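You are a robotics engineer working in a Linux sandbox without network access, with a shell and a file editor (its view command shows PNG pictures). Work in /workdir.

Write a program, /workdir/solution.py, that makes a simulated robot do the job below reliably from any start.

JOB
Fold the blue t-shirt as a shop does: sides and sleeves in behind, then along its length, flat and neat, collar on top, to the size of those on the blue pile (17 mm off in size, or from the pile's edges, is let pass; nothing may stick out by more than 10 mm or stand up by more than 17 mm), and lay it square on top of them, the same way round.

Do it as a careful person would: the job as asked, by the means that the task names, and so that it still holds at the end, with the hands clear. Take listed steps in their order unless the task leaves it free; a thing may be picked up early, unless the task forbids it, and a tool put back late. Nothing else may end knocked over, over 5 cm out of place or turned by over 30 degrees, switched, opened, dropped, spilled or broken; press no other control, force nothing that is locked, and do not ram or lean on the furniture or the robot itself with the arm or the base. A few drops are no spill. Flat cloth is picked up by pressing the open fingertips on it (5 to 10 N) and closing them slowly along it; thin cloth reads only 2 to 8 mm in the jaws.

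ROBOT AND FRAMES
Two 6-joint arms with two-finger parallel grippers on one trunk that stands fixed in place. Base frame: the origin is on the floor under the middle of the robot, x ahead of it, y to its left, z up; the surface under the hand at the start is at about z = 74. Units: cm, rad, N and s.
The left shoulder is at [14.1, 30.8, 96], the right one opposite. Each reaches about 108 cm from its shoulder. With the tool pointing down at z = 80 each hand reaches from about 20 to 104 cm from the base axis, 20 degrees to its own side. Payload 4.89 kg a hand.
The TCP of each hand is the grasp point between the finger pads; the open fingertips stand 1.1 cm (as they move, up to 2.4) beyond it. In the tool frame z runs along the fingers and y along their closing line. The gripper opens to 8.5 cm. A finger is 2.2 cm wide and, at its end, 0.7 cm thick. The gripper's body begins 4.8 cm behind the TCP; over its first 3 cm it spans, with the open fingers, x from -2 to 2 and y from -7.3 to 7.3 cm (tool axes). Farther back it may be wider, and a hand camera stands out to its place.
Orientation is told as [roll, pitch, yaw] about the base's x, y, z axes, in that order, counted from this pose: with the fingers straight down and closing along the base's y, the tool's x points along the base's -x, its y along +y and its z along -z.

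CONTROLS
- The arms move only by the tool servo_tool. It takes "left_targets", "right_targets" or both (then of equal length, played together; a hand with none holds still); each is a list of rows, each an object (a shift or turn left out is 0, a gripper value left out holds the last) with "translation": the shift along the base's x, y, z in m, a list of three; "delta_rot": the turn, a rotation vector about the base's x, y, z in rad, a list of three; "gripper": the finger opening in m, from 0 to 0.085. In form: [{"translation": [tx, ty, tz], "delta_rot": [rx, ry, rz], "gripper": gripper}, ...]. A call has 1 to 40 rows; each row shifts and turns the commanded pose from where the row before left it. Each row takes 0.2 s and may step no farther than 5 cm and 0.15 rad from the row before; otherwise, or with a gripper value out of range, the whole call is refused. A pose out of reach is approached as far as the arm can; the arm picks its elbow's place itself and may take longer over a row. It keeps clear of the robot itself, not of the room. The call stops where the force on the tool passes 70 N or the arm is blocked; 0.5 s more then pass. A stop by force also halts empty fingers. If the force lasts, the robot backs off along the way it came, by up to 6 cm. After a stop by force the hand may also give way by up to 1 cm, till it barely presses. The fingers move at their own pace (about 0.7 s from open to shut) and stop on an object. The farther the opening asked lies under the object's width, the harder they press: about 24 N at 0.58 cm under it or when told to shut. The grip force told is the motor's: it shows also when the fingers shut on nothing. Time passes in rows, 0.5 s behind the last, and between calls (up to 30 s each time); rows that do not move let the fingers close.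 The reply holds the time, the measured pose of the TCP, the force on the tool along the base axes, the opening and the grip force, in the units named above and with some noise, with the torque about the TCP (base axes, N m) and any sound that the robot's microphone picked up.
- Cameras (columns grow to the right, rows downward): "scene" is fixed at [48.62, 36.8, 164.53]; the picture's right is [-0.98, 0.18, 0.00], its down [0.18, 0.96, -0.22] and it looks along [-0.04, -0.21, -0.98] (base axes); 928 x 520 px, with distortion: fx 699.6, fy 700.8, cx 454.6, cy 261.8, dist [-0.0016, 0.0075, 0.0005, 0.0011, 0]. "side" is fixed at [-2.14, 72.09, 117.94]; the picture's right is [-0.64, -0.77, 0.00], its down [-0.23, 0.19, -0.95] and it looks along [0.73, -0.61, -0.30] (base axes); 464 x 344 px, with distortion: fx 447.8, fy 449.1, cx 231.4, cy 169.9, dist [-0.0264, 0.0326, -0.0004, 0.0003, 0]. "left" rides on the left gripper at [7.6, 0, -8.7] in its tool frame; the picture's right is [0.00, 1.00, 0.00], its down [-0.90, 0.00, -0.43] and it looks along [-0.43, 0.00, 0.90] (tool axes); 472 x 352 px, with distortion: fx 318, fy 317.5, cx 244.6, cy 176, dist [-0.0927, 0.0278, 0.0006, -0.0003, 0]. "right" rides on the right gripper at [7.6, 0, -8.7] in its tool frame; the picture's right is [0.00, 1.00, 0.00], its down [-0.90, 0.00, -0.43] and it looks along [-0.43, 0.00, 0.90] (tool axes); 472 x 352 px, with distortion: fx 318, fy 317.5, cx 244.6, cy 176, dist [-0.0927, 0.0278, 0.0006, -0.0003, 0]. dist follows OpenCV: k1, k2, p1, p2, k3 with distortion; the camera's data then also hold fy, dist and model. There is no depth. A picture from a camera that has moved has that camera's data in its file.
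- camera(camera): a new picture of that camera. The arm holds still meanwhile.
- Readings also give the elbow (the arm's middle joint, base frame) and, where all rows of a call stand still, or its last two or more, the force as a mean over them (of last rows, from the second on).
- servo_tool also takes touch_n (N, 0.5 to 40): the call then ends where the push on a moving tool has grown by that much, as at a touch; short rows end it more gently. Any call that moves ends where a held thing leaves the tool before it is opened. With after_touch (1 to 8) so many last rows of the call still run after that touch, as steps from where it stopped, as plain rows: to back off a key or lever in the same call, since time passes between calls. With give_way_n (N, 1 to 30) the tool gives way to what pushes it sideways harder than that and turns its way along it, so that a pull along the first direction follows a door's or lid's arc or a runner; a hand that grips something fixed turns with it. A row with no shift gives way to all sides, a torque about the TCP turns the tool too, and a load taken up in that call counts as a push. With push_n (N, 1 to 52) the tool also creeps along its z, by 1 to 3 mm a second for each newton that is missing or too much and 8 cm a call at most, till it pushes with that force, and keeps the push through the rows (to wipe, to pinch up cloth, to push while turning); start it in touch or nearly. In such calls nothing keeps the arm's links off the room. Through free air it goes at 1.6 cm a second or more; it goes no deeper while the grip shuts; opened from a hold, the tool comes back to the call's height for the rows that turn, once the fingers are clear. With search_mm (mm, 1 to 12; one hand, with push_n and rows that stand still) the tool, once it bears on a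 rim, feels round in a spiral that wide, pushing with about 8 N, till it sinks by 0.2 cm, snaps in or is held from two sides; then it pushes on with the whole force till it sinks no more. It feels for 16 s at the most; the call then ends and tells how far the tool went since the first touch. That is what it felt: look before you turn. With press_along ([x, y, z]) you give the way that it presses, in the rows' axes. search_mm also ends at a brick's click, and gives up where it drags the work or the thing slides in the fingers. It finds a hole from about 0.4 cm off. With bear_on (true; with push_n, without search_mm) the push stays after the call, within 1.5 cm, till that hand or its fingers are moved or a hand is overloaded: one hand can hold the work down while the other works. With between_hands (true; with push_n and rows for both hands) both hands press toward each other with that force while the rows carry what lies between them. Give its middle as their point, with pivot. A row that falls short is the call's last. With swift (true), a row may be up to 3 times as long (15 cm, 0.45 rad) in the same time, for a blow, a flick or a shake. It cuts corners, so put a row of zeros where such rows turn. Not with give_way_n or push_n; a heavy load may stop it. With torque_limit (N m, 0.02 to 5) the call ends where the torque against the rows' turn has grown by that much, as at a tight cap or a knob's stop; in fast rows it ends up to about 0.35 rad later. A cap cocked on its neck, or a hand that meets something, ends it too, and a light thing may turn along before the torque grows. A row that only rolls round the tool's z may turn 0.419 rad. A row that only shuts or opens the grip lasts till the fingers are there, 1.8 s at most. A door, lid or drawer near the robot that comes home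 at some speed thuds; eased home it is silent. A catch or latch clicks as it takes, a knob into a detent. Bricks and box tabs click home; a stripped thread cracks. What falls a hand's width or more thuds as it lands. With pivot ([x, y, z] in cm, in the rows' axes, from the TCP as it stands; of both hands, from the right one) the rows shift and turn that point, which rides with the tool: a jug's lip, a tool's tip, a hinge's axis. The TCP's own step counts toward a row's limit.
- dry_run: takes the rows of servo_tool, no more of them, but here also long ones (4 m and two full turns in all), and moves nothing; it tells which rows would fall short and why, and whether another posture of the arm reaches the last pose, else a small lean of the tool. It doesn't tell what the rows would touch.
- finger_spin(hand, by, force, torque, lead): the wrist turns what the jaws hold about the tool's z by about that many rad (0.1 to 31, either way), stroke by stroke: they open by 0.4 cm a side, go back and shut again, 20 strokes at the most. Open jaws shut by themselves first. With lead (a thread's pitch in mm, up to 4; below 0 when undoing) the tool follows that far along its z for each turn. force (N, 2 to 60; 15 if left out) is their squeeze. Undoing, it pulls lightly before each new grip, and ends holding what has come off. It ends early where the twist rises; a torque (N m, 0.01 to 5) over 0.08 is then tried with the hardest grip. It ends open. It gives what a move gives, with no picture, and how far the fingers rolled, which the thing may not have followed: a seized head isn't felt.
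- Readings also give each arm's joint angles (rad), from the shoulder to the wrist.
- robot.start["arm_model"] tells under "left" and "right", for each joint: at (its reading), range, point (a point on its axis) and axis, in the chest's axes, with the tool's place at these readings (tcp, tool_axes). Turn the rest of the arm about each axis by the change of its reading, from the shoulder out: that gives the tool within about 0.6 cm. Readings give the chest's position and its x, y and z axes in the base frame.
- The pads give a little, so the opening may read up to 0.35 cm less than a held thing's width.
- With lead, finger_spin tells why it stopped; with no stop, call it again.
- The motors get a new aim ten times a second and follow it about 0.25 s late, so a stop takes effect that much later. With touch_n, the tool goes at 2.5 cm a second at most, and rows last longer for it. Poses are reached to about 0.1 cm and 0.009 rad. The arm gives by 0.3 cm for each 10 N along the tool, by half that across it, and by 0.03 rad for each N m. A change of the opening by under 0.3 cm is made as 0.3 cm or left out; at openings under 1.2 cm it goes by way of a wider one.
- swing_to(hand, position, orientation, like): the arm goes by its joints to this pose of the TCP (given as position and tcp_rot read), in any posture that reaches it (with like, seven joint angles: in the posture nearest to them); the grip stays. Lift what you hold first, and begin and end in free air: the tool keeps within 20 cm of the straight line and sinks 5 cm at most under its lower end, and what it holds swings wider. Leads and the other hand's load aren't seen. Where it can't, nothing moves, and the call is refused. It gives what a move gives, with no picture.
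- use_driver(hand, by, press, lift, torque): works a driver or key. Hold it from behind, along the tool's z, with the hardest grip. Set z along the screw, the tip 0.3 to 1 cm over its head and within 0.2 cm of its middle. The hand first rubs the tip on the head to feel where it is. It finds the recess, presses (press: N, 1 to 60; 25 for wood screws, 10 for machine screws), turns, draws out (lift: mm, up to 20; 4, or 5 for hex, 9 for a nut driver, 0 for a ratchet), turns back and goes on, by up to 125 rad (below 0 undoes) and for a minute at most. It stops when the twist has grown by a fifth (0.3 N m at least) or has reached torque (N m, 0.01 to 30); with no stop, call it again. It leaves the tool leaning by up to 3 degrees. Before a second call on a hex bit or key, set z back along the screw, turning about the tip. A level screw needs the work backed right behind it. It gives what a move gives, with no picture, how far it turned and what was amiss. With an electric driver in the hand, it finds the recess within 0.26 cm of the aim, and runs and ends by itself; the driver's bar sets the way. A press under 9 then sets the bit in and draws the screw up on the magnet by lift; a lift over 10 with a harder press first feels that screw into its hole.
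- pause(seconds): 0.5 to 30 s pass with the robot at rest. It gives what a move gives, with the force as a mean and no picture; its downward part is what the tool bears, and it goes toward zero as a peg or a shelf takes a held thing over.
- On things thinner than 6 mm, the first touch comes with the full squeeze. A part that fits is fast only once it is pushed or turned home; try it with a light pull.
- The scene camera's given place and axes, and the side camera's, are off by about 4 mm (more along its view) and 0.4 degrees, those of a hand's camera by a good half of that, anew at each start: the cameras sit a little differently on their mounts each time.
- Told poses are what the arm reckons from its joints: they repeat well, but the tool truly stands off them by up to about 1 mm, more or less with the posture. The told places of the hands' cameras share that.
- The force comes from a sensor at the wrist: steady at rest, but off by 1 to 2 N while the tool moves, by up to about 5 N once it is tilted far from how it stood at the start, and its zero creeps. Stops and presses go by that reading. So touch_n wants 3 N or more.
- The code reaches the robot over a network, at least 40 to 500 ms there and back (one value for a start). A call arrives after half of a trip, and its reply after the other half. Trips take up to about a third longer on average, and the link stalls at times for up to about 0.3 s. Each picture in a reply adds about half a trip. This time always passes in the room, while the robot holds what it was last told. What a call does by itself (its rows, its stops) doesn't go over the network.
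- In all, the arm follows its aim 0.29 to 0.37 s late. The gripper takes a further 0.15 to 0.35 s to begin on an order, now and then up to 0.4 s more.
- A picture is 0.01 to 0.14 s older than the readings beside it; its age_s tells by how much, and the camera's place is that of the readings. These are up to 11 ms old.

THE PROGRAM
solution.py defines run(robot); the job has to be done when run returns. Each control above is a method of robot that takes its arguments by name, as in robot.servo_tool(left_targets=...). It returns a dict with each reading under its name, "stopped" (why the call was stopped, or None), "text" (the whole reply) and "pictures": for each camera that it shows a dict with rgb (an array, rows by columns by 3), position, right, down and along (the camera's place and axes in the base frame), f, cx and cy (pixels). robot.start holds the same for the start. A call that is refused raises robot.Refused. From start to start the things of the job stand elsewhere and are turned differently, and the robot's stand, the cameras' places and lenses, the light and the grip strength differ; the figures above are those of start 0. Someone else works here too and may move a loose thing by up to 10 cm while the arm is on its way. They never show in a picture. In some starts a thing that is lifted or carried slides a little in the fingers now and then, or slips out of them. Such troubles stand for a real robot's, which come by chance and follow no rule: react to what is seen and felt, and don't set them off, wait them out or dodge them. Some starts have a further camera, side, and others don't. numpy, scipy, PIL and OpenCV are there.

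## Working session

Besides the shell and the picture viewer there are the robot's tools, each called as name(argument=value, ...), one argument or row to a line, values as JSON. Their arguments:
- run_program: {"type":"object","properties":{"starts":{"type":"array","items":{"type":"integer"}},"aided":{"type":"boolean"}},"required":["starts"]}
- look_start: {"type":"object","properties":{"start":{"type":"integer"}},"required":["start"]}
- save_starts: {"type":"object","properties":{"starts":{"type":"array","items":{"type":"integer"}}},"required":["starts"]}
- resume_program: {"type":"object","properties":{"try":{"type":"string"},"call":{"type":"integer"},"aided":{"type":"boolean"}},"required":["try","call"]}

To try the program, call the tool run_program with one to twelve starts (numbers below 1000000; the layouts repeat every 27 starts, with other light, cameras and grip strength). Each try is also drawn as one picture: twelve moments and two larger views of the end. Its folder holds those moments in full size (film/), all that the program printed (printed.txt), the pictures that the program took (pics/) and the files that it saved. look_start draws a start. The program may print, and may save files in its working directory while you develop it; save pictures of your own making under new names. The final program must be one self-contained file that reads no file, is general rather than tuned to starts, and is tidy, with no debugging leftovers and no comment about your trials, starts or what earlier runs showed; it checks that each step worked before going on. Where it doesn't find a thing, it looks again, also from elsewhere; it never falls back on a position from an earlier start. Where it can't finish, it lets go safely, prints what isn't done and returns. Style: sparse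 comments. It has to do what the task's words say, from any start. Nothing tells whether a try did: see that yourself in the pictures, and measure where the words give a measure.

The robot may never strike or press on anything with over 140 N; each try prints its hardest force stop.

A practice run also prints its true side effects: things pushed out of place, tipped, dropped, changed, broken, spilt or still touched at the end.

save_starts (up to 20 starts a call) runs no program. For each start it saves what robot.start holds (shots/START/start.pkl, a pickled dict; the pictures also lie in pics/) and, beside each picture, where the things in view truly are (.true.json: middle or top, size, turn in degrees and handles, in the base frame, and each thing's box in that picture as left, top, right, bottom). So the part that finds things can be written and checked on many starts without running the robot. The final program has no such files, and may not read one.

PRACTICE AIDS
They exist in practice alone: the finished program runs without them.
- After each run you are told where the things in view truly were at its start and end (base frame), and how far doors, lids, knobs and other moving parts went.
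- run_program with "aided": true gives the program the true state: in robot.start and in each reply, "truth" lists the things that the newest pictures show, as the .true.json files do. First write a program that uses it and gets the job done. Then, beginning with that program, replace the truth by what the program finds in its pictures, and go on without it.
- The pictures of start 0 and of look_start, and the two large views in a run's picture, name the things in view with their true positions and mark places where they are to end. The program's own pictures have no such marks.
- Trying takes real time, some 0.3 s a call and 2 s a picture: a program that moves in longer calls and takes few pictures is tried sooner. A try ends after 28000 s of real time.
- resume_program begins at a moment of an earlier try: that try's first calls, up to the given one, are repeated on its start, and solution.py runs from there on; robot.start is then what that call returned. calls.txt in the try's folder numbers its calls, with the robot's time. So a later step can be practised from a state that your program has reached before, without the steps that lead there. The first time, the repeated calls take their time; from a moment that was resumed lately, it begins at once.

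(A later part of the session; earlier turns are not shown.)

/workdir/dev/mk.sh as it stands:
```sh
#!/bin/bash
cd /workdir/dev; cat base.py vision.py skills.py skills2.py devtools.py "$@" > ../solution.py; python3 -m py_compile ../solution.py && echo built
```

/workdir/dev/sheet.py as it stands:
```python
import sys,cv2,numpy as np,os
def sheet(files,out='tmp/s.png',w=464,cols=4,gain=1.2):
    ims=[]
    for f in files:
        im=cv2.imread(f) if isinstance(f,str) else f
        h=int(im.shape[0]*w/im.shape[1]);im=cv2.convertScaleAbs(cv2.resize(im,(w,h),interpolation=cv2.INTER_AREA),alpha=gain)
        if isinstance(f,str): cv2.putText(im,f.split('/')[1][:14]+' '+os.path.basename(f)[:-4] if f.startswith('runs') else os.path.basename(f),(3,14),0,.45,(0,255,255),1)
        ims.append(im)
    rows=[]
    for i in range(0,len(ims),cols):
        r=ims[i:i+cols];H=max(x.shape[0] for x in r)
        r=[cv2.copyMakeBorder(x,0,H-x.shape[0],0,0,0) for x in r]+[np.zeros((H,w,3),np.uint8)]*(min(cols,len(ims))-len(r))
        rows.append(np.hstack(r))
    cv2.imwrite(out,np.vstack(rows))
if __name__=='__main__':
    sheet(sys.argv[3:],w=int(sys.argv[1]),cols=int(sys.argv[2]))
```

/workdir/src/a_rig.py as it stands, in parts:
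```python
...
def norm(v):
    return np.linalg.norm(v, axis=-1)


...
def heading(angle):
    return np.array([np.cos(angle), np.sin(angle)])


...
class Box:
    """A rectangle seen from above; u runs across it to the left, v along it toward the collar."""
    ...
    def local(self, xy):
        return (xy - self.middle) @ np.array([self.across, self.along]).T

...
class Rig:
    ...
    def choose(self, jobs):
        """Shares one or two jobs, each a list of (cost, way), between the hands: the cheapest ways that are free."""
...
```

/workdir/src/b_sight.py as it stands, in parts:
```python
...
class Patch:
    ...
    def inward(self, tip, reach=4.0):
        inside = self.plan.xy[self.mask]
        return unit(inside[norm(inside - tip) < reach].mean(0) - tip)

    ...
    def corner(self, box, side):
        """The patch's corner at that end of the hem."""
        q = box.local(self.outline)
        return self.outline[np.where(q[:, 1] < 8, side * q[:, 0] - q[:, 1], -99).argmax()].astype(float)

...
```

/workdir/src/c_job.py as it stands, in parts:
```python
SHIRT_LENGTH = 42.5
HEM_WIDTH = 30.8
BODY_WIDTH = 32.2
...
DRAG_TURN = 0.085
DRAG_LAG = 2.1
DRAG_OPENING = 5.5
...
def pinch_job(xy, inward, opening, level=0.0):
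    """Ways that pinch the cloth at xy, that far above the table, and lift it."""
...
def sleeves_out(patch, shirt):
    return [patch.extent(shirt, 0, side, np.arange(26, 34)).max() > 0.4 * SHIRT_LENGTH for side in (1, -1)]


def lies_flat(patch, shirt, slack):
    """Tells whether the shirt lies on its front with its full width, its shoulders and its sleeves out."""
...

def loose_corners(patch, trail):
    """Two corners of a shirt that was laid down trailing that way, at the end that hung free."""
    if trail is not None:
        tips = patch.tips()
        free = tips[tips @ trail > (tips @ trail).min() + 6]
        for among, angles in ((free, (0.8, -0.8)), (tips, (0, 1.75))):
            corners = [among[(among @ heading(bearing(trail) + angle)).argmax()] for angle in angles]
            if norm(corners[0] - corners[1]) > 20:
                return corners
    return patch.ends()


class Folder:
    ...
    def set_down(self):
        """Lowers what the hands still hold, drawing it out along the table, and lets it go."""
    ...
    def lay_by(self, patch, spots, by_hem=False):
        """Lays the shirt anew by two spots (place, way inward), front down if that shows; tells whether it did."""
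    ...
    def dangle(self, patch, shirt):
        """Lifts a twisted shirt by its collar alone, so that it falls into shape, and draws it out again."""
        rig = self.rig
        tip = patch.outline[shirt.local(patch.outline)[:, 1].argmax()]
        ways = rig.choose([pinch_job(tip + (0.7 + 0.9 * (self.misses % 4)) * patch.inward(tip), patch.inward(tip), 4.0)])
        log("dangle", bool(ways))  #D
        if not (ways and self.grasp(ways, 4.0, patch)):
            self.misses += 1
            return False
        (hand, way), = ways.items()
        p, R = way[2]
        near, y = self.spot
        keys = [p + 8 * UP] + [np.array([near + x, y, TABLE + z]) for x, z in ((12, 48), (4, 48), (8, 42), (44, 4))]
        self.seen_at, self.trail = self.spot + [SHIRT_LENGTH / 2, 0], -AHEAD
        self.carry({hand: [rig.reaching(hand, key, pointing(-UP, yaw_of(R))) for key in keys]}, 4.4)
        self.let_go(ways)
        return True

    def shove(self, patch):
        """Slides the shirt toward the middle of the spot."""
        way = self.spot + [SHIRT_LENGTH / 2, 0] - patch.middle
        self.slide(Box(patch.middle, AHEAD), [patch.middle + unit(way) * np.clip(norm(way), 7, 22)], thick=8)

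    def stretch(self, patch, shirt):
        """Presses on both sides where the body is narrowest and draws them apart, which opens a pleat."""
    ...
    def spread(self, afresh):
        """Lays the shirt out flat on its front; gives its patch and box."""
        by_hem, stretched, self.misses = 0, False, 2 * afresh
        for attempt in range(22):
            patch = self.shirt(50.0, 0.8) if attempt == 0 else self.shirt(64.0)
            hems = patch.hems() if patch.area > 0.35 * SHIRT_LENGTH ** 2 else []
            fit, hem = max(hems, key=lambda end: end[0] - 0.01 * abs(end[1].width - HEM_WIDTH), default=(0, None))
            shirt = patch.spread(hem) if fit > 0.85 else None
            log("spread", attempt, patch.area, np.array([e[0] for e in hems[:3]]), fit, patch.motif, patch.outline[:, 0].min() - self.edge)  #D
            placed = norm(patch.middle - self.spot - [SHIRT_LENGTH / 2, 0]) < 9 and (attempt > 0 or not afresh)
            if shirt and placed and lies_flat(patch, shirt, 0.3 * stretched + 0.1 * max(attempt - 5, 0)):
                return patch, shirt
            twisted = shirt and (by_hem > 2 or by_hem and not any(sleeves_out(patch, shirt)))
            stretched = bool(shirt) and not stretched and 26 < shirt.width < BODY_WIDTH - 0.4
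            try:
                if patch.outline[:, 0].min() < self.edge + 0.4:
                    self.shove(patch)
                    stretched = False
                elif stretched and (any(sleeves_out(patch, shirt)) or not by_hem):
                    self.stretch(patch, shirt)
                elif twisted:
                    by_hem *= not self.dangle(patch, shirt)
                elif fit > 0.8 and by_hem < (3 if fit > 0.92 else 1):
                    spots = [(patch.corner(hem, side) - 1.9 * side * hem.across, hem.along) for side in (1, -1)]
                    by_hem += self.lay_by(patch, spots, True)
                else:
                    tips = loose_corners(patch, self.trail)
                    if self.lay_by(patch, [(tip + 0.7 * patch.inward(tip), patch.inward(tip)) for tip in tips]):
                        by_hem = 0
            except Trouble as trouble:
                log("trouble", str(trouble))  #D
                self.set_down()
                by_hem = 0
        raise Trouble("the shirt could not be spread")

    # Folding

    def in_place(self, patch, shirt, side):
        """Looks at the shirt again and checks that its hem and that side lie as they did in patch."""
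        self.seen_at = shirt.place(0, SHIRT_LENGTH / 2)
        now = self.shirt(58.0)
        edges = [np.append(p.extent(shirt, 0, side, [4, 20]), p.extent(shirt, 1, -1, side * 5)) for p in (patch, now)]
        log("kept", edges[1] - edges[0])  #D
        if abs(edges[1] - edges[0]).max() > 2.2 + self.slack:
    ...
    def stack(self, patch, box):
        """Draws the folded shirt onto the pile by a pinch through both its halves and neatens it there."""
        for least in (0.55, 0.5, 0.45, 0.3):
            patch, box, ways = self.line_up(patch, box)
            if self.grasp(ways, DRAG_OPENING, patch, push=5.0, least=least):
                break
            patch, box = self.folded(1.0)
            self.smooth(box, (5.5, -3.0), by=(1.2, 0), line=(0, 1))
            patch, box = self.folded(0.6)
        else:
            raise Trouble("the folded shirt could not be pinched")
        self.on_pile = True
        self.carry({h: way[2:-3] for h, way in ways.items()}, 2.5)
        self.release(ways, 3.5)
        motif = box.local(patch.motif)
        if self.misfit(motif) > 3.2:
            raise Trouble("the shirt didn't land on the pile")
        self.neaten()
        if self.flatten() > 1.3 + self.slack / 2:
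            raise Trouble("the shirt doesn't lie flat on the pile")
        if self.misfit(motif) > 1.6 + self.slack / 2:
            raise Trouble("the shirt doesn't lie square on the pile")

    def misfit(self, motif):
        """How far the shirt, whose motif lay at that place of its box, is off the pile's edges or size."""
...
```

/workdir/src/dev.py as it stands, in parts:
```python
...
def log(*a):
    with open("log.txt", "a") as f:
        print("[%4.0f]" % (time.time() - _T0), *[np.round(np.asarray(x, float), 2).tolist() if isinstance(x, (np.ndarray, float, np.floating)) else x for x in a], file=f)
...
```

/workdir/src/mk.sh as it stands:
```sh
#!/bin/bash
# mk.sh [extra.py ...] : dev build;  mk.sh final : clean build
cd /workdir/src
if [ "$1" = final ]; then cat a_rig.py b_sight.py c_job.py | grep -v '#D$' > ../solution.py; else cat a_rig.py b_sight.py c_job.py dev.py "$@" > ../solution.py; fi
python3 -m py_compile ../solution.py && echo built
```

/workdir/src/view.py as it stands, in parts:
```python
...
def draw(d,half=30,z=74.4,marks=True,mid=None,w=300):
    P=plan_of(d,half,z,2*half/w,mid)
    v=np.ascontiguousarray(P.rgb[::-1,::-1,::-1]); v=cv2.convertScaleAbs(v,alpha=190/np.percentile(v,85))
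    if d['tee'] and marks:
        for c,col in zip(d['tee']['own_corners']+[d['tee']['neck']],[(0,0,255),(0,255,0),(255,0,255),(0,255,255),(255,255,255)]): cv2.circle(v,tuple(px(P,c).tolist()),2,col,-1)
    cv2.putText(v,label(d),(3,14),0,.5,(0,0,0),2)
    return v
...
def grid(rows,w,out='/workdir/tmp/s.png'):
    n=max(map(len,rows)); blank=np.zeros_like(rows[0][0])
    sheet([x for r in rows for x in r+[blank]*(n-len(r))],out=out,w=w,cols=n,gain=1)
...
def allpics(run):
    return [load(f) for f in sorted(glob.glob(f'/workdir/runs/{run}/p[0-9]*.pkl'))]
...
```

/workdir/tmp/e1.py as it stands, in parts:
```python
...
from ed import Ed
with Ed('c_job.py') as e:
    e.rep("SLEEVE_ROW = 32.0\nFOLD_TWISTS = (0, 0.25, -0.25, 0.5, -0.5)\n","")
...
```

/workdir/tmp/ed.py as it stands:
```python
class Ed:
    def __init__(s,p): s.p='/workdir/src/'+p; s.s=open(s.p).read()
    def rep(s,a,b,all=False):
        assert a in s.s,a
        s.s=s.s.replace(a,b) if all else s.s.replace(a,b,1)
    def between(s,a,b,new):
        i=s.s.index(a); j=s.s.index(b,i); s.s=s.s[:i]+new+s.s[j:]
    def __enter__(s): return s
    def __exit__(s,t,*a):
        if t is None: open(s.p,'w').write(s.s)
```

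```bash
cd /workdir; grep -v "^\[....\] #" runs/026_start165/log.txt | cut -c1-200; python3 - <<'EOF'
import sys; sys.path.insert(0,'/workdir/src')
from view import *
D=allpics('026_start165')
P=[d for d in D if 'unmoved' not in d['by'] and 'measure_pile' not in d['by'] and 'survey' not in d['by']]
ims=[draw(d,30,w=360) for d in P]
grid([ims[i:i+4] for i in range(0,len(ims),4)],360,'/workdir/tmp/s1.png')
EOF
```

```text
[   9] survey [[0.27, 23.6], [0.29, 24.0]] [([48.0, 9.0], 429, False, False, 0.83), ([56.0, 64.0], 301, False, True, 0.71), ([50.0, 0.0], 838, False, False, 0.76)]
[  28] pile [56.89, 66.18] -23.92 18.19 22.33 80.52 [0.32, -4.17]
[  28] edge, spot 24.0 [34.0, 0.0]
[  36] dangle True
[  46] changed 0.07 2147
[ 210] spread 0 529.32 [] 0 None 12.45
[ 217] changed 0.1 2110
[ 439] span 34.32 1 False
[ 509] spread 1 971.56 [0.86, 0.79, 0.75] 0.86 [69.14, -16.24] 20.81
[ 516] changed 0.03 2156
[ 578] span 30.43 -1 True
```

View /workdir/tmp/s1.png

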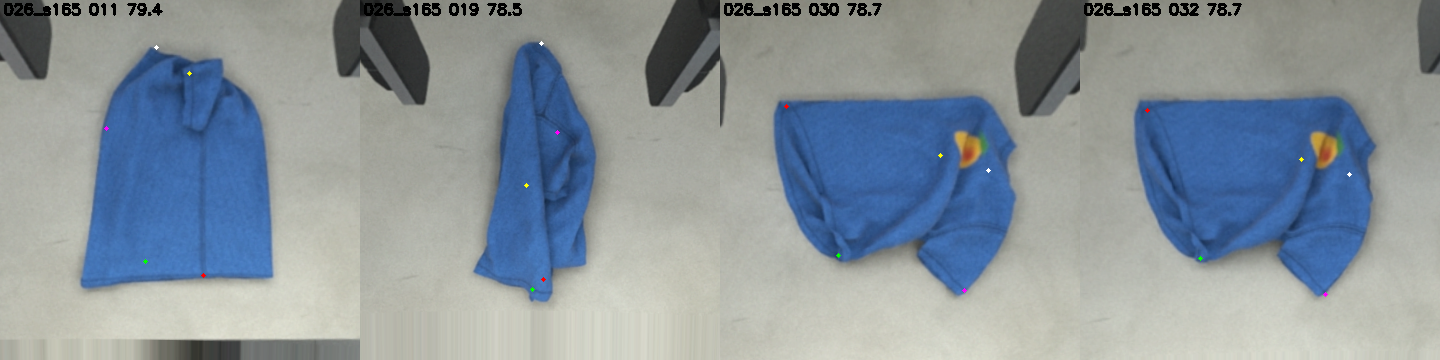

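```bash
cd /workdir; tail -12 runs/026_start165/log.txt | cut -c1-220; ls runs/026_start165/film; tail -5 runs/026_start165/calls.txt
```

```text
[ 509] #32 pic right ([63.2, -8.0, 75.0], 78.7)
[ 509] spread 1 971.56 [0.86, 0.79, 0.75] 0.86 [69.14, -16.24] 20.81
[ 514] #33 t=266.6 n=14  ('l', [76.45, 12.66, 82.3], 4.0, [0.2, 0.1, 0.6]) ('r', [76.87, -17.95, 82.22], 4.0, [0.0, -0.5, 0.0])
[ 516] #34 pic right ([63.2, -8.0, 75.0], 78.7)
[ 516] changed 0.03 2156
[ 521] #35 t=268.7 n=4  ('r', [76.75, -17.88, 76.52], 4.03, [-0.1, 0.0, 2.7]) ('l', [76.47, 12.69, 76.43], 4.03, [0.0, 0.3, 3.8])
[ 544] #36 t=272.2 n=7  ('r', [76.7, -17.88, 76.68], 0.26, [-0.2, -0.1, 4.8]) ('l', [76.45, 12.65, 76.62], 0.26, [-0.1, 0.4, 4.9])
[ 569] #37 t=275.5 n=11  ('l', [51.98, 15.33, 117.72], 0.26, [-0.1, 0.0, -0.1]) ('r', [51.88, -15.26, 117.74], 0.26, [0.2, -0.2, -0.3])
[ 578] #38 t=276.7 n=1 {'touch_n': 3.5} ('l', [51.92, 15.63, 117.7], 0.26, [0.5, -0.3, -0.5]) ('r', [51.92, -15.6, 117.82], 0.26, [0.0, 0.1, -0.2])
[ 578] span 30.43 -1 True
[ 665] #39 t=284.2 n=33  ('l', [36.09, 15.26, 77.01], 0.26, [1.9, -1.7, 0.0]) ('r', [36.06, -15.22, 76.97], 0.26, [0.4, -1.3, 0.6])
[ 694] #40 t=288.4 n=14  ('l', [32.02, 15.16, 83.02], 3.04, [0.5, -0.3, 0.3]) ('r', [32.02, -15.26, 82.92], 3.04, [0.1, 0.0, -0.4])
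00_180s.png
01_192s.png
02_204s.png
03_204s.png
04_216s.png
05_228s.png
06_241s.png
07_254s.png
08_269s.png
09_269s.png
10_284s.png
11_292s.png
103 275.5 s servo_tool
104 276.7 s servo_tool
105 284.2 s servo_tool
106 288.4 s servo_tool
107 292.2 s servo_tool
```

View /workdir/runs/026_start165/film.png

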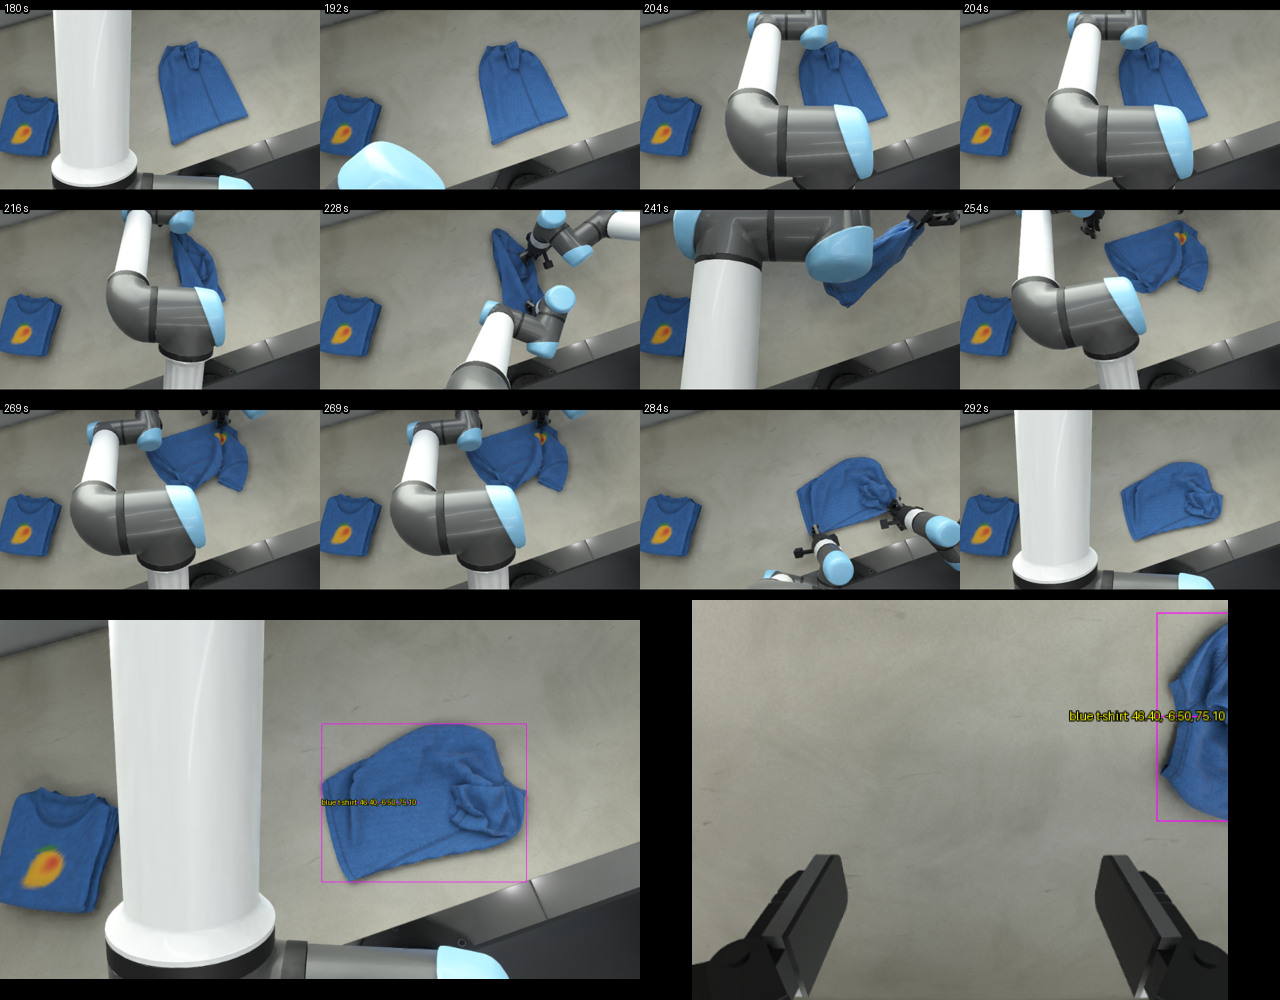

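```bash
cd /workdir; for r in 023 024; do for d in runs/${r}_start*; do echo "== $d"; grep -v "^\[....\] #" $d/log.txt | grep -E "on pile|\] pat|again|package|bump" | cut -c8-190; done; done 2>/dev/null | grep -v "^package" | head -230
```

```text
== runs/023_start162
bump 1.0 2.4 5.5 -8.7 5
on pile [-0.08, 0.32] 0.91 18.19 22.17 [0.35, 0.25] [[0.66, 0.23], [0.23, -0.26]]
pat 1 True
pat -1 True
bump 0.7 2.3 7.17 -5.39 5
on pile [0.09, 0.43] 0.57 18.8 22.35 [0.47, 0.74] [[0.72, 0.28], [0.41, -0.22]]
== runs/023_start165
again: the folded shirt isn't of the pile's size and shape
again: the folded shirt isn't of the pile's size and shape
== runs/023_start169
bump 1.1 2.4 6.7 -1.46 5
on pile [0.21, 0.06] -0.69 18.16 22.83 [0.83, -0.01] [[0.56, 0.22], [0.19, 0.35]]
pat 1 True
pat -1 True
bump 1.1 2.2 7.14 -2.65 5
bump 0.9 2.2 6.64 -7.65 5
bump 0.9 2.1 8.89 -0.4 5
bump 0.8 2.1 6.39 -5.65 5
on pile [0.22, -0.25] -0.28 18.67 23.14 [0.49, -0.49] [[0.98, 0.46], [0.06, 0.7]]
== runs/023_start173
bump 1.4 2.7 4.1 1.34 5
on pile [0.26, -0.37] -0.89 17.76 21.66 [0.9, -0.06] [[0.41, -0.24], [-0.87, 0.52]]
pat 1 True
pat -1 True
bump 0.7 2.2 7.6 -4.9 5
on pile [0.37, -0.11] -1.69 18.11 21.85 [1.06, 0.5] [[0.35, -0.1], [-0.53, 0.41]]
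== runs/023_start176
bump 0.9 2.5 6.35 -8.2 5
on pile [-0.12, 0.21] -0.16 18.89 22.29 [0.7, 0.1] [[0.99, 0.87], [-0.05, -0.32]]
pat 1 True
pat -1 True
bump 0.7 2.5 -6.25 -9.29 5
on pile [-0.16, 0.32] 0.22 19.39 22.36 [0.5, 0.57] [[0.72, 0.8], [0.13, -0.41]]
== runs/023_start178
again: the folded shirt isn't of the pile's size and shape
bump 1.1 2.7 3.42 -2.09 5
on pile [-0.08, 0.07] 1.81 19.34 22.04 [0.6, 0.49] [[1.37, 0.88], [0.07, -0.17]]
pat 1 True
pat -1 True
bump 1.2 2.4 -4.64 3.89 5
bump 0.7 2.3 6.11 -3.36 5
on pile [-1.16, 0.51] 0.04 19.62 22.59 [-0.57, 1.25] [[-0.01, 2.28], [0.59, -0.31]]
again: the shirt doesn't lie square on the pile
== runs/023_start180
again: the sides were not folded in evenly
again: the sides were not folded in evenly
== runs/023_start182
bump 1.2 2.2 5.54 -8.12 5
on pile [0.01, -0.46] -3.69 17.63 22.3 [0.55, -0.37] [[-0.18, 0.83], [-0.67, 1.02]]
pat 1 True
pat -1 True
bump 0.7 2.2 6.44 -3.13 5
on pile [-0.49, -0.19] -3.94 17.84 22.71 [0.08, 0.07] [[-0.23, 1.31], [-0.04, 0.85]]
== runs/023_start185
bump 0.9 3.1 -6.95 -3.27 5
on pile [0.38, 0.22] 0.92 19.41 22.36 [1.07, 0.11] [[1.34, 1.08], [0.27, 0.09]]
pat 1 True
pat -1 True
bump 1.0 2.4 7.86 -2.59 5
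bump 0.8 2.2 -4.89 -9.59 5
on pile [0.35, 0.15] 0.86 19.68 22.62 [0.77, -0.14] [[1.34, 0.77], [0.34, 0.05]]
again: the shirt doesn't lie square on the pile
again: the folded shirt isn't of the pile's size and shape
bump 1.1 3.1 6.35 -10.58 4
on pile [0.27, -0.04] -1.25 18.15 22.68 [0.83, 0.06] [[0.15, -0.27], [-0.02, 0.32]]
pat 1 True
pat -1 True
bump 1.3 2.2 7.84 -4.37 5
== runs/023_start187
bump 0.9 2.6 4.45 2.6 5
on pile [-0.31, 0.51] 3.92 18.88 22.35 [-0.04, 0.58] [[0.7, 1.42], [0.73, -0.44]]
pat 1 True
pat -1 True
bump 0.6 2.3 -4.46 -5.69 5
on pile [-0.9, 0.69] 0.96 18.84 22.75 [-0.78, 0.96] [[-0.42, 1.23], [0.86, -0.49]]
== runs/023_start191
bump 1.4 3.2 2.59 8.06 5
on pile [0.38, -0.33] -3.57 18.26 22.39 [1.56, -0.32] [[0.97, 0.57], [-0.6, 0.73]]
pat 1 True
pat -1 False
bump 1.1 2.3 8.92 -8.59 5
bump 0.8 2.3 8.92 -3.09 5
on pile [0.6, -0.45] -2.51 19.18 22.52 [1.66, -0.37] [[1.45, 0.64], [-0.59, 0.88]]
== runs/023_start195
bump 0.9 2.7 5.03 -8.82 5
on pile [-0.17, 0.31] -0.4 18.86 22.42 [0.63, 0.31] [[0.63, 0.89], [0.25, -0.17]]
pat 1 True
pat -1 True
bump 1.4 2.1 -9.1 -6.4 5
bump 1.0 2.2 -9.1 1.85 5
bump 0.6 2.1 2.15 -6.4 5
on pile [-0.88, 0.58] -0.6 18.89 22.74 [-0.56, 0.59] [[0.11, 1.71], [0.66, -0.33]]
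again: the shirt doesn't lie square on the pile
again: the folded shirt isn't of the pile's size and shape
== runs/024_start164
bump 1.4 2.3 7.3 -9.39 5
on pile [0.64, 0.01] -2.35 18.29 22.4 [1.44, 0.17] [[0.85, -0.23], [-0.14, 0.29]]
pat 1 True
pat -1 False
bump 0.9 2.2 -6.84 -10.13 5
bump 0.7 2.1 7.41 -2.63 5
on pile [-0.12, -0.29] -3.49 18.67 22.71 [0.27, -0.01] [[0.23, 0.94], [0.07, 0.8]]
== runs/024_start165
again: the shirt could not be spread
== runs/024_start166
bump 1.1 2.7 -5.96 -8.61 5
on pile [0.73, -0.05] -3.2 19.26 22.3 [1.41, -0.16] [[1.35, 0.65], [-0.34, 0.19]]
pat 1 True
pat -1 True
bump 0.9 2.3 8.4 -4.41 5
bump 0.6 2.3 -7.6 -4.41 5
on pile [0.16, -0.26] -0.78 19.81 22.47 [0.49, -0.51] [[1.15, 1.05], [-0.34, 0.41]]
== runs/024_start168
bump 1.1 2.7 4.75 -0.64 5
on pile [0.01, 0.11] -2.02 18.61 22.91 [0.67, -0.02] [[0.18, 0.65], [0.15, 0.43]]
pat 1 True
pat -1 True
bump 0.7 2.3 3.37 -2.45 5
on pile [-0.85, 0.29] -1.88 18.64 22.99 [-0.13, 0.36] [[-0.63, 1.36], [0.36, 0.37]]
== runs/024_start172
bump 1.0 2.6 2.0 -10.51 5
on pile [0.19, -0.11] -1.48 18.81 23.1 [0.83, -0.04] [[0.94, 1.09], [0.07, 0.57]]
pat 1 True
pat -1 True
bump 0.5 2.5 -7.61 -10.16 5
on pile [-0.66, 0.11] -0.42 19.01 23.24 [-0.04, 0.42] [[0.05, 1.55], [0.44, 0.38]]
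== runs/024_start173
bump 2.0 2.7 6.44 -5.33 5
on pile [1.34, -0.15] -2.07 19.54 22.73 [2.01, 0.0] [[2.48, 0.43], [-0.32, 0.81]]
pat 1 True
pat -1 True
bump 1.7 2.4 9.09 -2.73 5
bump 1.1 2.3 9.09 -8.48 5
bump 0.8 2.3 9.09 -3.48 5
on pile [1.26, -0.07] -2.84 19.78 22.81 [1.76, -0.2] [[2.41, 0.51], [-0.07, 0.86]]
== runs/024_start178
bump 1.3 2.3 4.85 2.58 5
on pile [0.79, 0.58] -0.54 17.95 22.51 [1.28, 0.46] [[1.03, -0.58], [0.57, -0.33]]
pat 1 True
pat -1 True
bump 0.8 2.3 6.6 0.39 5
on pile [-0.06, 0.85] -1.51 18.23 22.67 [0.22, 1.08] [[0.28, 0.51], [0.82, -0.52]]
== runs/024_start180
bump 1.4 2.5 4.92 -2.1 5
on pile [-0.21, 0.1] -2.33 19.42 21.89 [0.3, 0.17] [[0.39, 1.24], [-0.45, 0.17]]
pat 1 True
pat -1 True
bump 1.5 2.2 -9.14 1.05 5
bump 1.1 2.2 4.86 3.55 5
bump 1.0 2.3 5.11 3.3 5
bump 0.9 2.4 5.36 1.55 5
bump 1.1 2.3 4.86 5.8 5
on pile [-1.32, 0.75] -3.91 19.3 21.98 [-0.68, 1.81] [[-0.71, 2.68], [0.68, -0.7]]
again: the shirt doesn't lie square on the pile
== runs/024_start185
bump 1.3 3.1 4.42 0.22 5
on pile [0.74, -0.3] -1.83 17.93 22.04 [1.36, -0.26] [[1.02, -0.78], [-0.62, 0.41]]
pat 1 True
pat -1 True
bump 0.6 2.4 -7.11 -6.59 5
on pile [0.67, -0.17] -1.37 18.11 22.04 [1.21, 0.02] [[0.61, -0.58], [-0.3, 0.21]]
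== runs/024_start187
bump 1.1 2.3 -5.52 -8.38 5
on pile [0.58, -0.04] 1.58 20.5 22.32 [1.13, 0.72] [[2.49, 1.26], [-0.14, 0.05]]
pat 1 True
pat -1 True
bump 0.9 2.5 8.23 -7.83 5
bump 0.8 2.4 -9.27 -3.58 5
on pile [0.18, 0.13] 0.06 20.78 22.94 [0.41, 0.71] [[2.13, 1.63], [0.16, 0.14]]
again: the shirt doesn't lie square on the pile
== runs/024_start191
bump 0.9 3.0 -2.31 -2.63 5
on pile [0.37, -0.64] -3.54 17.25 21.89 [1.54, -0.42] [[0.6, 0.74], [-1.22, 0.67]]
pat 1 True
pat -1 False
bump 0.9 2.3 8.46 -9.18 5
bump 0.5 2.3 -5.29 2.32 5
on pile [0.68, -0.79] -3.32 17.76 22.3 [1.69, -0.57] [[0.8, 0.54], [-1.14, 0.85]]
== runs/024_start195
bump 1.2 2.6 4.96 1.02 5
on pile [0.55, 0.19] 1.06 17.43 22.83 [0.67, 0.3] [[0.68, -0.86], [0.45, 0.05]]
pat 1 True
pat -1 True
bump 0.6 2.4 6.14 -3.41 5
on pile [0.34, 0.3] -0.68 17.63 22.75 [0.46, 0.65] [[0.44, -0.31], [0.36, 0.09]]
```

```bash
cd /workdir; cat tmp/a15.py | head -30; cat > tmp/a19.py <<'EOF'
import sys; sys.path.insert(0,'/workdir/src')
from view import *
for run in sys.argv[1:]:
  for r in sorted(glob.glob(f'/workdir/runs/{run}_start*')):
    D=allpics(r.split('/')[-1])
    M=[d for d in D if 'misfit' in d['by']]
    if len(M)<2: continue
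    P=[d for d in D if 'measure_pile' in d['by'] and len(d['pile'])>=3 and d['f']<M[0]['f']][-1]
    t=P['pile'][0]; B=Box(t['centre'][:2],heading(np.radians(t['yaw']+90)))
    low=[B.local(np.array(x['centre'][:2])) for x in P['pile'][1:]]
    out=[]
    for d in M[:2]:
        top=d['pile'][0]; c=B.local(np.array(top['centre'][:2])); me=B.local(np.array(d['tee']['centre'][:2]))
        out.append('top u %5.2f v %5.2f yaw %4.1f | me u %5.2f rel %5.2f'%(c[0],c[1],top['yaw']-t['yaw'],me[0],me[0]-c[0]))
    print(r[-12:],'low u',np.round([l[0] for l in low],1),*out,sep='   ')
print(t)
EOF
python3 tmp/a19.py 023 024
```

```text
import sys,re; sys.path.insert(0,'/workdir/src')
from view import *
np.set_printoptions(precision=2,suppress=True,linewidth=220)
num=lambda l:[float(v) for v in re.findall(r'-?\d+\.?\d*(?:e-?\d+)?',l[7:])]
def corners(d,box):
    q=box.local(np.array(d['tee']['corners'])[:,:2])
    return np.array([q[(q@s).argmax()] for s in ((1,1),(-1,1),(1,-1),(-1,-1))])
def pts(d):
    t=d['tee']; return np.array(t['own_corners']+[t['neck'],t['centre']])[:,:2]
rows=[]
for run in sys.argv[1:]:
  for folder in sorted(glob.glob(f'runs/{run}_start*')):
    L=open(folder+'/log.txt').read().split('\n')
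    on=[i for i,l in enumerate(L) if 'on pile' in l]
    if not on: continue
    D,by=stage_pics(folder[5:])
    M=by('misfit') or by('overhang')
    off=num([l for l in L[:on[0]] if 'off stage' in l][-1]); pk=num([l for l in L[:on[0]] if 'package' in l][-1]); o=num(L[on[0]])
    held=[float(re.search(r"\], ([\d.]+), \[",l).group(1)) for l in L[on[0]-8:on[0]] if "('l'" in l]; held=[h for h in held if h<2.5]
    P=[d for d in D if 'measure_pile' in d['by'] and d['f']<M[0]['f']][-1]; t=P['pile'][0]
    box=Box(t['centre'][:2],heading(np.radians(t['yaw']+90)))
    F=[d for d in by('folded') if d['f']<M[0]['f']][-1]
    if not M[0]['tee']: continue
    c0,c1=corners(F,box),corners(M[0],box)
    ang=lambda c:np.degrees(np.arctan2(-(c[2,1]-c[3,1]),c[2,0]-c[3,0]))
    top=[p for p in M[0]['pile'] if p['centre'][2]>78.5]; sh=box.local(np.array(top[0]['centre'][:2]))[0] if top else np.nan
    cc=box.local(np.array(M[0]['tee']['centre'][:2]))
    a,b=pts(F),pts(M[0]); a=a-a.mean(0); b=b-b.mean(0)
    print(folder[5:],'L%2d'%(int(folder.split('start')[1])%27),'off u %5.2f v %5.2f turn %4.1f reach %.1f'%(off[0],off[1],np.degrees(off[2]),off[3]),'pk %.1f x %.1f'%(pk[3],pk[4]),'held',held[:3],'| fold ang %4.1f -> %4.1f'%(ang(c0),ang(c1)),'mine %4.1f'%o[2],'c',cc,'pile %.1f'%sh, 'rel %.1f'%(cc[0]-sh))
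023_start162   low u   [-0.3  0.1]   top u  0.20 v  0.02 yaw  0.0 | me u -0.13 rel -0.33   top u  0.20 v  0.02 yaw  0.0 | me u  0.05 rel -0.15
023_start169   low u   [-0.7  0.1]   top u  0.73 v  0.03 yaw -1.0 | me u  0.59 rel -0.14   top u  0.41 v  0.03 yaw -2.0 | me u  0.49 rel  0.08
023_start173   low u   [-1.1 -0.4]   top u  0.66 v  0.13 yaw -1.0 | me u  0.64 rel -0.02   top u  0.66 v  0.13 yaw -1.0 | me u  0.66 rel  0.01
023_start176   low u   [-1.1 -0.5]   top u  0.76 v  0.04 yaw -1.0 | me u -0.14 rel -0.90   top u  0.63 v  0.08 yaw -2.0 | me u -0.27 rel -0.90
023_start178   low u   [-1.1 -0.3]   top u  1.04 v  0.11 yaw  0.0 | me u -0.40 rel -1.43   top u -0.04 v  0.09 yaw -1.0 | me u -1.50 rel -1.46
023_start182   low u   [-0.9 -0.5]   top u  0.60 v -0.04 yaw -2.0 | me u  0.00 rel -0.60   top u  0.20 v -0.01 yaw -1.0 | me u -0.48 rel -0.68
023_start185   low u   [-1.1 -0.5]   top u  0.89 v  0.04 yaw -1.0 | me u  0.32 rel -0.57   top u  0.67 v  0.03 yaw -1.0 | me u  0.14 rel -0.53
023_start187   low u   [-0.4  0.2]   top u  0.67 v  0.01 yaw -1.0 | me u -0.75 rel -1.42   top u  0.22 v  0.00 yaw -1.0 | me u -1.29 rel -1.52
023_start191   low u   [-0.2  0.3]   top u  0.70 v  0.07 yaw -1.0 | me u  0.53 rel -0.16   top u  0.70 v  0.07 yaw -1.0 | me u  0.73 rel  0.04
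023_start195   low u   [-1.  -0.2]   top u  1.17 v  0.04 yaw -3.0 | me u -1.04 rel -2.21   top u  0.41 v  0.29 yaw -2.0 | me u -1.86 rel -2.27
024_start164   low u   [-0.2  0.3]   top u  1.10 v  0.02 yaw  0.0 | me u  0.60 rel -0.50   top u  0.30 v  0.03 yaw -1.0 | me u -0.29 rel -0.59
024_start166   low u   [-0.7 -0.3]   top u  0.90 v  0.07 yaw -2.0 | me u  1.05 rel  0.15   top u  0.40 v -0.01 yaw -1.0 | me u  0.35 rel -0.05
024_start168   low u   [-1.  -0.2]   top u  1.07 v  0.07 yaw -2.0 | me u -0.05 rel -1.13   top u  0.32 v  0.00 yaw -1.0 | me u -0.85 rel -1.16
024_start172   low u   [-0.6 -0.1]   top u  1.30 v  0.12 yaw -2.0 | me u  0.13 rel -1.17   top u  0.30 v  0.21 yaw -2.0 | me u -0.68 rel -0.98
024_start173   low u   [-1.1 -0.4]   top u  0.85 v  0.08 yaw -2.0 | me u  1.51 rel  0.66   top u  0.66 v  0.13 yaw -2.0 | me u  1.44 rel  0.78
024_start178   low u   [-1.1 -0.3]   top u  0.95 v  0.08 yaw -1.0 | me u  1.00 rel  0.05   top u  0.00 v  0.00 yaw -1.0 | me u  0.08 rel  0.08
024_start180   low u   [-1.3 -0.8]   top u  1.32 v -0.01 yaw -1.0 | me u -0.44 rel -1.75   top u  0.20 v -0.03 yaw  0.0 | me u -1.68 rel -1.88
024_start185   low u   [-1.1 -0.5]   top u  0.89 v  0.04 yaw -2.0 | me u  1.00 rel  0.11   top u  0.57 v  0.20 yaw -1.0 | me u  0.81 rel  0.24
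024_start187   low u   [-0.4  0.2]   top u  0.71 v  0.10 yaw -1.0 | me u  0.23 rel -0.48   top u  0.27 v  0.09 yaw -1.0 | me u -0.04 rel -0.31
024_start191   low u   [-0.2  0.3]   top u  0.60 v  0.06 yaw -1.0 | me u  0.42 rel -0.17   top u  0.50 v  0.05 yaw -1.0 | me u  0.53 rel  0.04
024_start195   low u   [-1.  -0.2]   top u  0.54 v  0.04 yaw -1.0 | me u  0.61 rel  0.07   top u  0.32 v  0.00 yaw -1.0 | me u  0.45 rel  0.13
{'name': 'folded blue t-shirt', 'centre': [59.5, 34.8, 79.2], 'size': [18.9, 22.9, 2.1], 'yaw': -108.0, 'tilt': 0, 'foot_top_z': [78.2, 80.2]}
```

```bash
cd /workdir; cat > tmp/e2.py <<'EOF'
import sys; sys.path.insert(0,'/workdir/tmp')
from ed import Ed
with Ed('c_job.py') as e:
    e.rep("DRAG_LAG = 2.1","DRAG_LAG = 2.35")
    e.rep("self.misfit(motif) > 1.6 + self.slack / 2","self.misfit(motif) > 1.7 + self.slack / 2")
    e.rep('''def loose_corners(patch, trail):''','''def likely_hem(patch, trail):
    """(fit, box) of the end most like a hem; the edge that the shirt was just laid by counts only if it fits well."""
    hems = patch.hems() if patch.area > 0.35 * SHIRT_LENGTH ** 2 else []
    hems = [(fit, hem) for fit, hem in hems if fit > 0.92 or trail is None or hem.along @ trail < 0.9]
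    return max(hems, key=lambda end: end[0] - 0.01 * abs(end[1].width - HEM_WIDTH), default=(0, None))


def loose_corners(patch, trail):''')
    e.between("        by_hem, stretched, self.misses = 0","    # Folding",'''        by_hem, stretched, self.misses = 0, False, 2 * afresh
        for attempt in range(24):
            patch = self.shirt(50.0, 0.8) if attempt == 0 else self.shirt(64.0)
            fit, hem = likely_hem(patch, None if by_hem else self.trail)
            shirt = patch.spread(hem) if fit > 0.85 else None
            log("spread", attempt, patch.area, fit, patch.motif, patch.outline[:, 0].min() - self.edge)  #D
            placed = norm(patch.middle - self.spot - [SHIRT_LENGTH / 2, 0]) < 9 and (attempt > 0 or not afresh)
            if shirt and placed and lies_flat(patch, shirt, 0.3 * stretched + 0.1 * np.clip(attempt - 5, 0, 12)):
                return patch, shirt
            twisted = shirt and by_hem and not any(sleeves_out(patch, shirt))
            stretched = shirt and not (stretched or twisted) and 26 < shirt.width < BODY_WIDTH - 0.4
            try:
                if patch.outline[:, 0].min() < self.edge + 0.4:
                    self.shove(patch)
                    stretched = False
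                elif stretched:
                    self.stretch(patch, shirt)
                elif twisted:
                    by_hem = 0 if self.dangle(patch, shirt) else by_hem
                elif fit > 0.8 and by_hem < (3 if fit > 0.92 else 1):
                    spots = [(patch.corner(hem, side) - 1.9 * side * hem.across, hem.along) for side in (1, -1)]
                    by_hem += self.lay_by(patch, spots, True)
                else:
                    tips = loose_corners(patch, self.trail)
                    if self.lay_by(patch, [(tip + 0.7 * patch.inward(tip), patch.inward(tip)) for tip in tips]):
                        by_hem = 0
            except Trouble as trouble:
                log("trouble", str(trouble))  #D
                self.set_down()
                by_hem = 0
        raise RuntimeError("the shirt could not be spread")

''')
    e.rep('''        ways = rig.choose([pinch_job(tip + (0.7 + 0.9 * (self.misses % 4)) * patch.inward(tip), patch.inward(tip), 4.0)])
''','''        inward = patch.inward(tip)
        ways = rig.choose([pinch_job(tip + (0.7 + 0.9 * (self.misses % 4)) * inward, inward, 4.0)])
''')
EOF
python3 tmp/e2.py; grep -n "stretched" src/c_job.py
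```

```text
446:        by_hem, stretched, self.misses = 0, False, 2 * afresh
453:            if shirt and placed and lies_flat(patch, shirt, 0.3 * stretched + 0.1 * np.clip(attempt - 5, 0, 12)):
456:            stretched = shirt and not (stretched or twisted) and 26 < shirt.width < BODY_WIDTH - 0.4
460:                    stretched = False
461:                elif stretched:
```

```bash
cd /workdir; python3 - <<'EOF'
import sys; sys.path.insert(0,'/workdir/tmp')
from ed import Ed
with Ed('c_job.py') as e:
    e.rep("stretched = shirt and not (stretched or twisted)","stretched = bool(shirt) and not (stretched or twisted)")
EOF
cp src/c_job.py dev/c_job_027.py; src/mk.sh final; awk 'length>120{print FILENAME": "FNR": "length}' solution.py; grep -n "log(\|DEV_\|traceback\|#D" solution.py; python3 -m pyflakes solution.py 2>/dev/null; wc -l solution.py; (python3 src/mock.py 0 1 2 3 4 5 6 7 8 9 10 11 12 13 > tmp/mk1.txt 2>&1 & python3 src/mock.py 14 15 16 17 18 19 20 21 22 23 24 25 26 > tmp/mk2.txt 2>&1; wait); cut -c1-200 tmp/mk1.txt tmp/mk2.txt
```

```text
built
400:        grey = np.log(self.grey)
499:        grey = np.log(pic["rgb"].astype(np.float32).sum(2) + 10)
1241 solution.py
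0 t=332 calls 178 cpu 7 clear 2.5 slides 2 ('', 106, 5, -100.0, [('l', [46.0, 88.0, 80.0], [-0.0, -0.0, -1.0], '')]) ('', 108, 5, -100.0, [('l', [48.0, 67.0, 80.0], [-0.0, 0.0, -1.0], '')])
1 t=323 calls 168 cpu 7 clear 2.2 slides 2 ('', 106, 5, -100.0, [('l', [69.0, 79.0, 80.0], [0.0, -0.0, -1.0], '')]) ('', 108, 5, -100.0, [('l', [68.0, 58.0, 80.0], [0.0, 0.0, -1.0], '')])
2 t=341 calls 189 cpu 9 clear 1.0 slides 2 ('', 119, 5, -100.0, [('l', [86.0, 50.0, 80.0], [0.0, -0.0, -1.0], '')])
3 t=328 calls 178 cpu 7 clear 2.7 slides 2 ('', 106, 5, -100.0, [('l', [58.0, 78.0, 80.0], [0.0, 0.0, -1.0], '')]) ('', 108, 5, -100.0, [('l', [48.0, 58.0, 80.0], [-0.0, 0.0, -1.0], '')])
4 t=331 calls 178 cpu 7 clear 2.2 slides 2 ('', 106, 5, -100.0, [('l', [64.0, 58.0, 80.0], [0.0, 0.0, -1.0], '')]) ('', 108, 5, -100.0, [('l', [63.0, 37.0, 80.0], [-0.0, 0.0, -1.0], '')])
5 t=334 calls 181 cpu 7 clear 2.6 slides 2 ('', 109, 5, -100.0, [('l', [51.0, 86.0, 80.0], [0.0, -0.0, -1.0], '')]) ('', 111, 5, -100.0, [('l', [54.0, 65.0, 80.0], [-0.0, -0.0, -1.0], '')])
6 t=328 calls 180 cpu 8 clear 6.1 slides 2 ('', 108, 5, -100.0, [('l', [59.0, 47.0, 80.0], [0.0, -0.0, -1.0], '')]) ('', 110, 5, -100.0, [('l', [52.0, 26.0, 80.0], [0.0, 0.0, -1.0], '')])
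7 t=332 calls 178 cpu 7 clear 2.5 slides 2 ('', 106, 5, -100.0, [('l', [46.0, 93.0, 80.0], [0.0, -0.0, -1.0], '')]) ('', 108, 5, -100.0, [('l', [53.0, 73.0, 80.0], [-0.0, -0.0, -1.0], '')])
8 t=331 calls 178 cpu 7 clear 2.5 slides 2 ('', 106, 5, -100.0, [('l', [45.0, 89.0, 80.0], [-0.0, -0.0, -1.0], '')]) ('', 108, 5, -100.0, [('l', [45.0, 67.0, 80.0], [-0.0, 0.0, -1.0], '')])
9 t=332 calls 178 cpu 7 clear 2.7 slides 2 ('', 106, 5, -100.0, [('l', [44.0, 95.0, 80.0], [-0.0, 0.0, -1.0], '')]) ('', 108, 5, -100.0, [('l', [43.0, 74.0, 80.0], [-0.0, 0.0, -1.0], '')])
10 t=332 calls 181 cpu 10 clear 2.5 slides 2 ('', 109, 5, -100.0, [('l', [58.0, 85.0, 80.0], [-0.0, 0.0, -1.0], '')]) ('', 111, 5, -100.0, [('l', [59.0, 64.0, 80.0], [0.0, 0.0, -1.0], '')])
11 t=331 calls 178 cpu 8 clear 2.6 slides 2 ('', 106, 5, -100.0, [('l', [51.0, 85.0, 80.0], [0.0, 0.0, -1.0], '')]) ('', 108, 5, -100.0, [('l', [45.0, 64.0, 80.0], [0.0, 0.0, -1.0], '')])
12 t=328 calls 178 cpu 7 clear 2.7 slides 2 ('', 106, 5, -100.0, [('l', [58.0, 77.0, 80.0], [-0.0, 0.0, -1.0], '')]) ('', 108, 5, -100.0, [('l', [50.0, 57.0, 80.0], [-0.0, 0.0, -1.0], '')])
13 t=341 calls 190 cpu 7 clear 6.3 slides 2 ('', 118, 5, -100.0, [('l', [71.0, 45.0, 80.0], [-0.0, 0.0, -1.0], '')]) ('', 120, 5, -100.0, [('l', [64.0, 24.0, 80.0], [-0.0, 0.0, -1.0], '')])
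14 t=331 calls 178 cpu 7 clear 2.7 slides 2 ('', 106, 5, -100.0, [('l', [44.0, 83.0, 80.0], [-0.0, -0.0, -1.0], '')]) ('', 108, 5, -100.0, [('l', [53.0, 64.0, 80.0], [-0.0, 0.0, -1.0], '')])
15 t=334 calls 180 cpu 7 clear 4.6 slides 2 ('', 108, 5, -100.0, [('l', [39.0, 33.0, 80.0], [0.0, 0.0, -1.0], '')]) ('', 110, 5, -100.0, [('l', [37.0, 11.0, 80.0], [-0.0, 0.0, -1.0], '')])
16 t=329 calls 178 cpu 8 clear 2.7 slides 2 ('', 106, 5, -100.0, [('l', [36.0, 76.0, 80.0], [0.0, -0.0, -1.0], '')]) ('', 108, 5, -100.0, [('l', [44.0, 56.0, 80.0], [0.0, 0.0, -1.0], '')])
17 t=331 calls 180 cpu 7 clear 2.8 slides 2 ('', 108, 5, -100.0, [('l', [52.0, 47.0, 80.0], [-0.0, -0.0, -1.0], '')]) ('', 110, 5, -100.0, [('l', [55.0, 25.0, 80.0], [-0.0, -0.0, -1.0], '')])
18 t=336 calls 181 cpu 7 clear 2.2 slides 2 ('', 109, 5, -100.0, [('l', [56.0, 84.0, 80.0], [0.0, 0.0, -1.0], '')]) ('', 111, 5, -100.0, [('l', [53.0, 63.0, 80.0], [0.0, 0.0, -1.0], '')])
19 t=328 calls 178 cpu 8 clear 2.6 slides 2 ('', 106, 5, -100.0, [('l', [48.0, 71.0, 80.0], [0.0, 0.0, -1.0], '')]) ('', 108, 5, -100.0, [('l', [48.0, 50.0, 80.0], [0.0, 0.0, -1.0], '')])
20 t=332 calls 178 cpu 7 clear 2.5 slides 2 ('', 106, 5, -100.0, [('l', [46.0, 92.0, 80.0], [0.0, -0.0, -1.0], '')]) ('', 108, 5, -100.0, [('l', [44.0, 70.0, 80.0], [0.0, -0.0, -1.0], '')])
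21 t=330 calls 180 cpu 8 clear 2.9 slides 2 ('', 108, 5, -100.0, [('l', [56.0, 47.0, 80.0], [-0.0, -0.0, -1.0], '')]) ('', 110, 5, -100.0, [('l', [64.0, 26.0, 80.0], [-0.0, -0.0, -1.0], '')])
22 t=329 calls 178 cpu 8 clear 2.5 slides 2 ('', 106, 5, -100.0, [('l', [65.0, 72.0, 80.0], [0.0, -0.0, -1.0], '')]) ('', 108, 5, -100.0, [('l', [57.0, 51.0, 80.0], [0.0, -0.0, -1.0], '')])
23 t=330 calls 178 cpu 7 clear 2.2 slides 2 ('', 106, 5, -100.0, [('l', [54.0, 63.0, 80.0], [-0.0, -0.0, -1.0], '')]) ('', 108, 5, -100.0, [('l', [65.0, 44.0, 80.0], [-0.0, 0.0, -1.0], '')])
24 t=334 calls 181 cpu 8 clear 2.6 slides 2 ('', 109, 5, -100.0, [('l', [62.0, 85.0, 80.0], [0.0, -0.0, -1.0], '')]) ('', 111, 5, -100.0, [('l', [61.0, 63.0, 80.0], [0.0, -0.0, -1.0], '')])
25 t=329 calls 178 cpu 7 clear 2.7 slides 2 ('', 106, 5, -100.0, [('l', [50.0, 84.0, 80.0], [-0.0, -0.0, -1.0], '')]) ('', 108, 5, -100.0, [('l', [41.0, 65.0, 80.0], [0.0, 0.0, -1.0], '')])
26 t=331 calls 178 cpu 8 clear 2.2 slides 2 ('', 106, 5, -100.0, [('l', [68.0, 54.0, 80.0], [0.0, -0.0, -1.0], '')]) ('', 108, 5, -100.0, [('l', [66.0, 33.0, 80.0], [0.0, -0.0, -1.0], '')])
```

```bash
cd /workdir; python3 - <<'EOF'
import sys; sys.path.insert(0,'/workdir/tmp')
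from ed import Ed
with Ed('c_job.py') as e:
    e.rep('''                    raise
                self.set_down()
''','''                    raise
                print("Starting anew:", trouble)
                self.set_down()
''')
EOF
cp src/c_job.py dev/c_job_027.py; src/mk.sh final; cp solution.py dev/final_027.py; python3 src/mock.py 3 | cut -c1-60; tail -42 solution.py; ls runs/024_start178/pics | head -6; ls runs/024_start178/pics | wc -l;  ls runs/024_start178/p*.pkl | wc -l
```

```text
built
3 t=328 calls 178 cpu 6 clear 2.7 slides 2 ('', 106, 5, -100
                tip = patch.outline[norm(patch.outline - pile.middle).argmax()]
                job = pinch_job(tip + (2 + attempt) * patch.inward(tip), patch.inward(tip), 5.0)
            else:
                job = pinch_job(pile.place(4 + attempt - pile.width / 2, 0), pile.across, 5.0, pile.top - TABLE + 0.6)
            ways = self.rig.choose([job])
            if ways and self.grasp(ways, 5.0):
                (hand, way), = ways.items()
                self.seen_at = pile.middle + 55 * unit(self.spot + [12, -15] - pile.middle)
                self.carry({hand: [way[2], self.rig.reaching(hand, at(self.seen_at, pile.top + 8), way[2][1])]}, 3.5)
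                self.set_down()
                self.on_pile = False
                return self.measure_pile(pile.middle)
        raise Trouble("the shirt lies askew on the pile and can't be taken off")

    def work(self):
        """Does the job; what doesn't come out right is spread and folded anew."""
        self.survey()
        for attempt in range(ATTEMPTS):
            self.slack = 0.2 * attempt
            try:
                if self.on_pile:
                    self.take_off()
                patch, shirt = self.spread(afresh=attempt > 0)
                return self.stack(*self.fold_length(*self.fold_sides(patch, shirt)))
            except Trouble as trouble:
                if attempt == ATTEMPTS - 1:
                    raise
                print("Starting anew:", trouble)
                self.set_down()

    def withdraw(self):
        self.set_down()
        self.rig.travel({hand: self.rig.home(hand) for hand in HANDS})


def run(robot):
    folder = Folder(robot)
    for step in (folder.work, folder.withdraw):
        try:
            step()
        except Exception as trouble:
            print("Not done:", trouble)
000_left.json
000_left.png
000_right.json
000_right.png
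000_scene.json
000_scene.png
86
39
```

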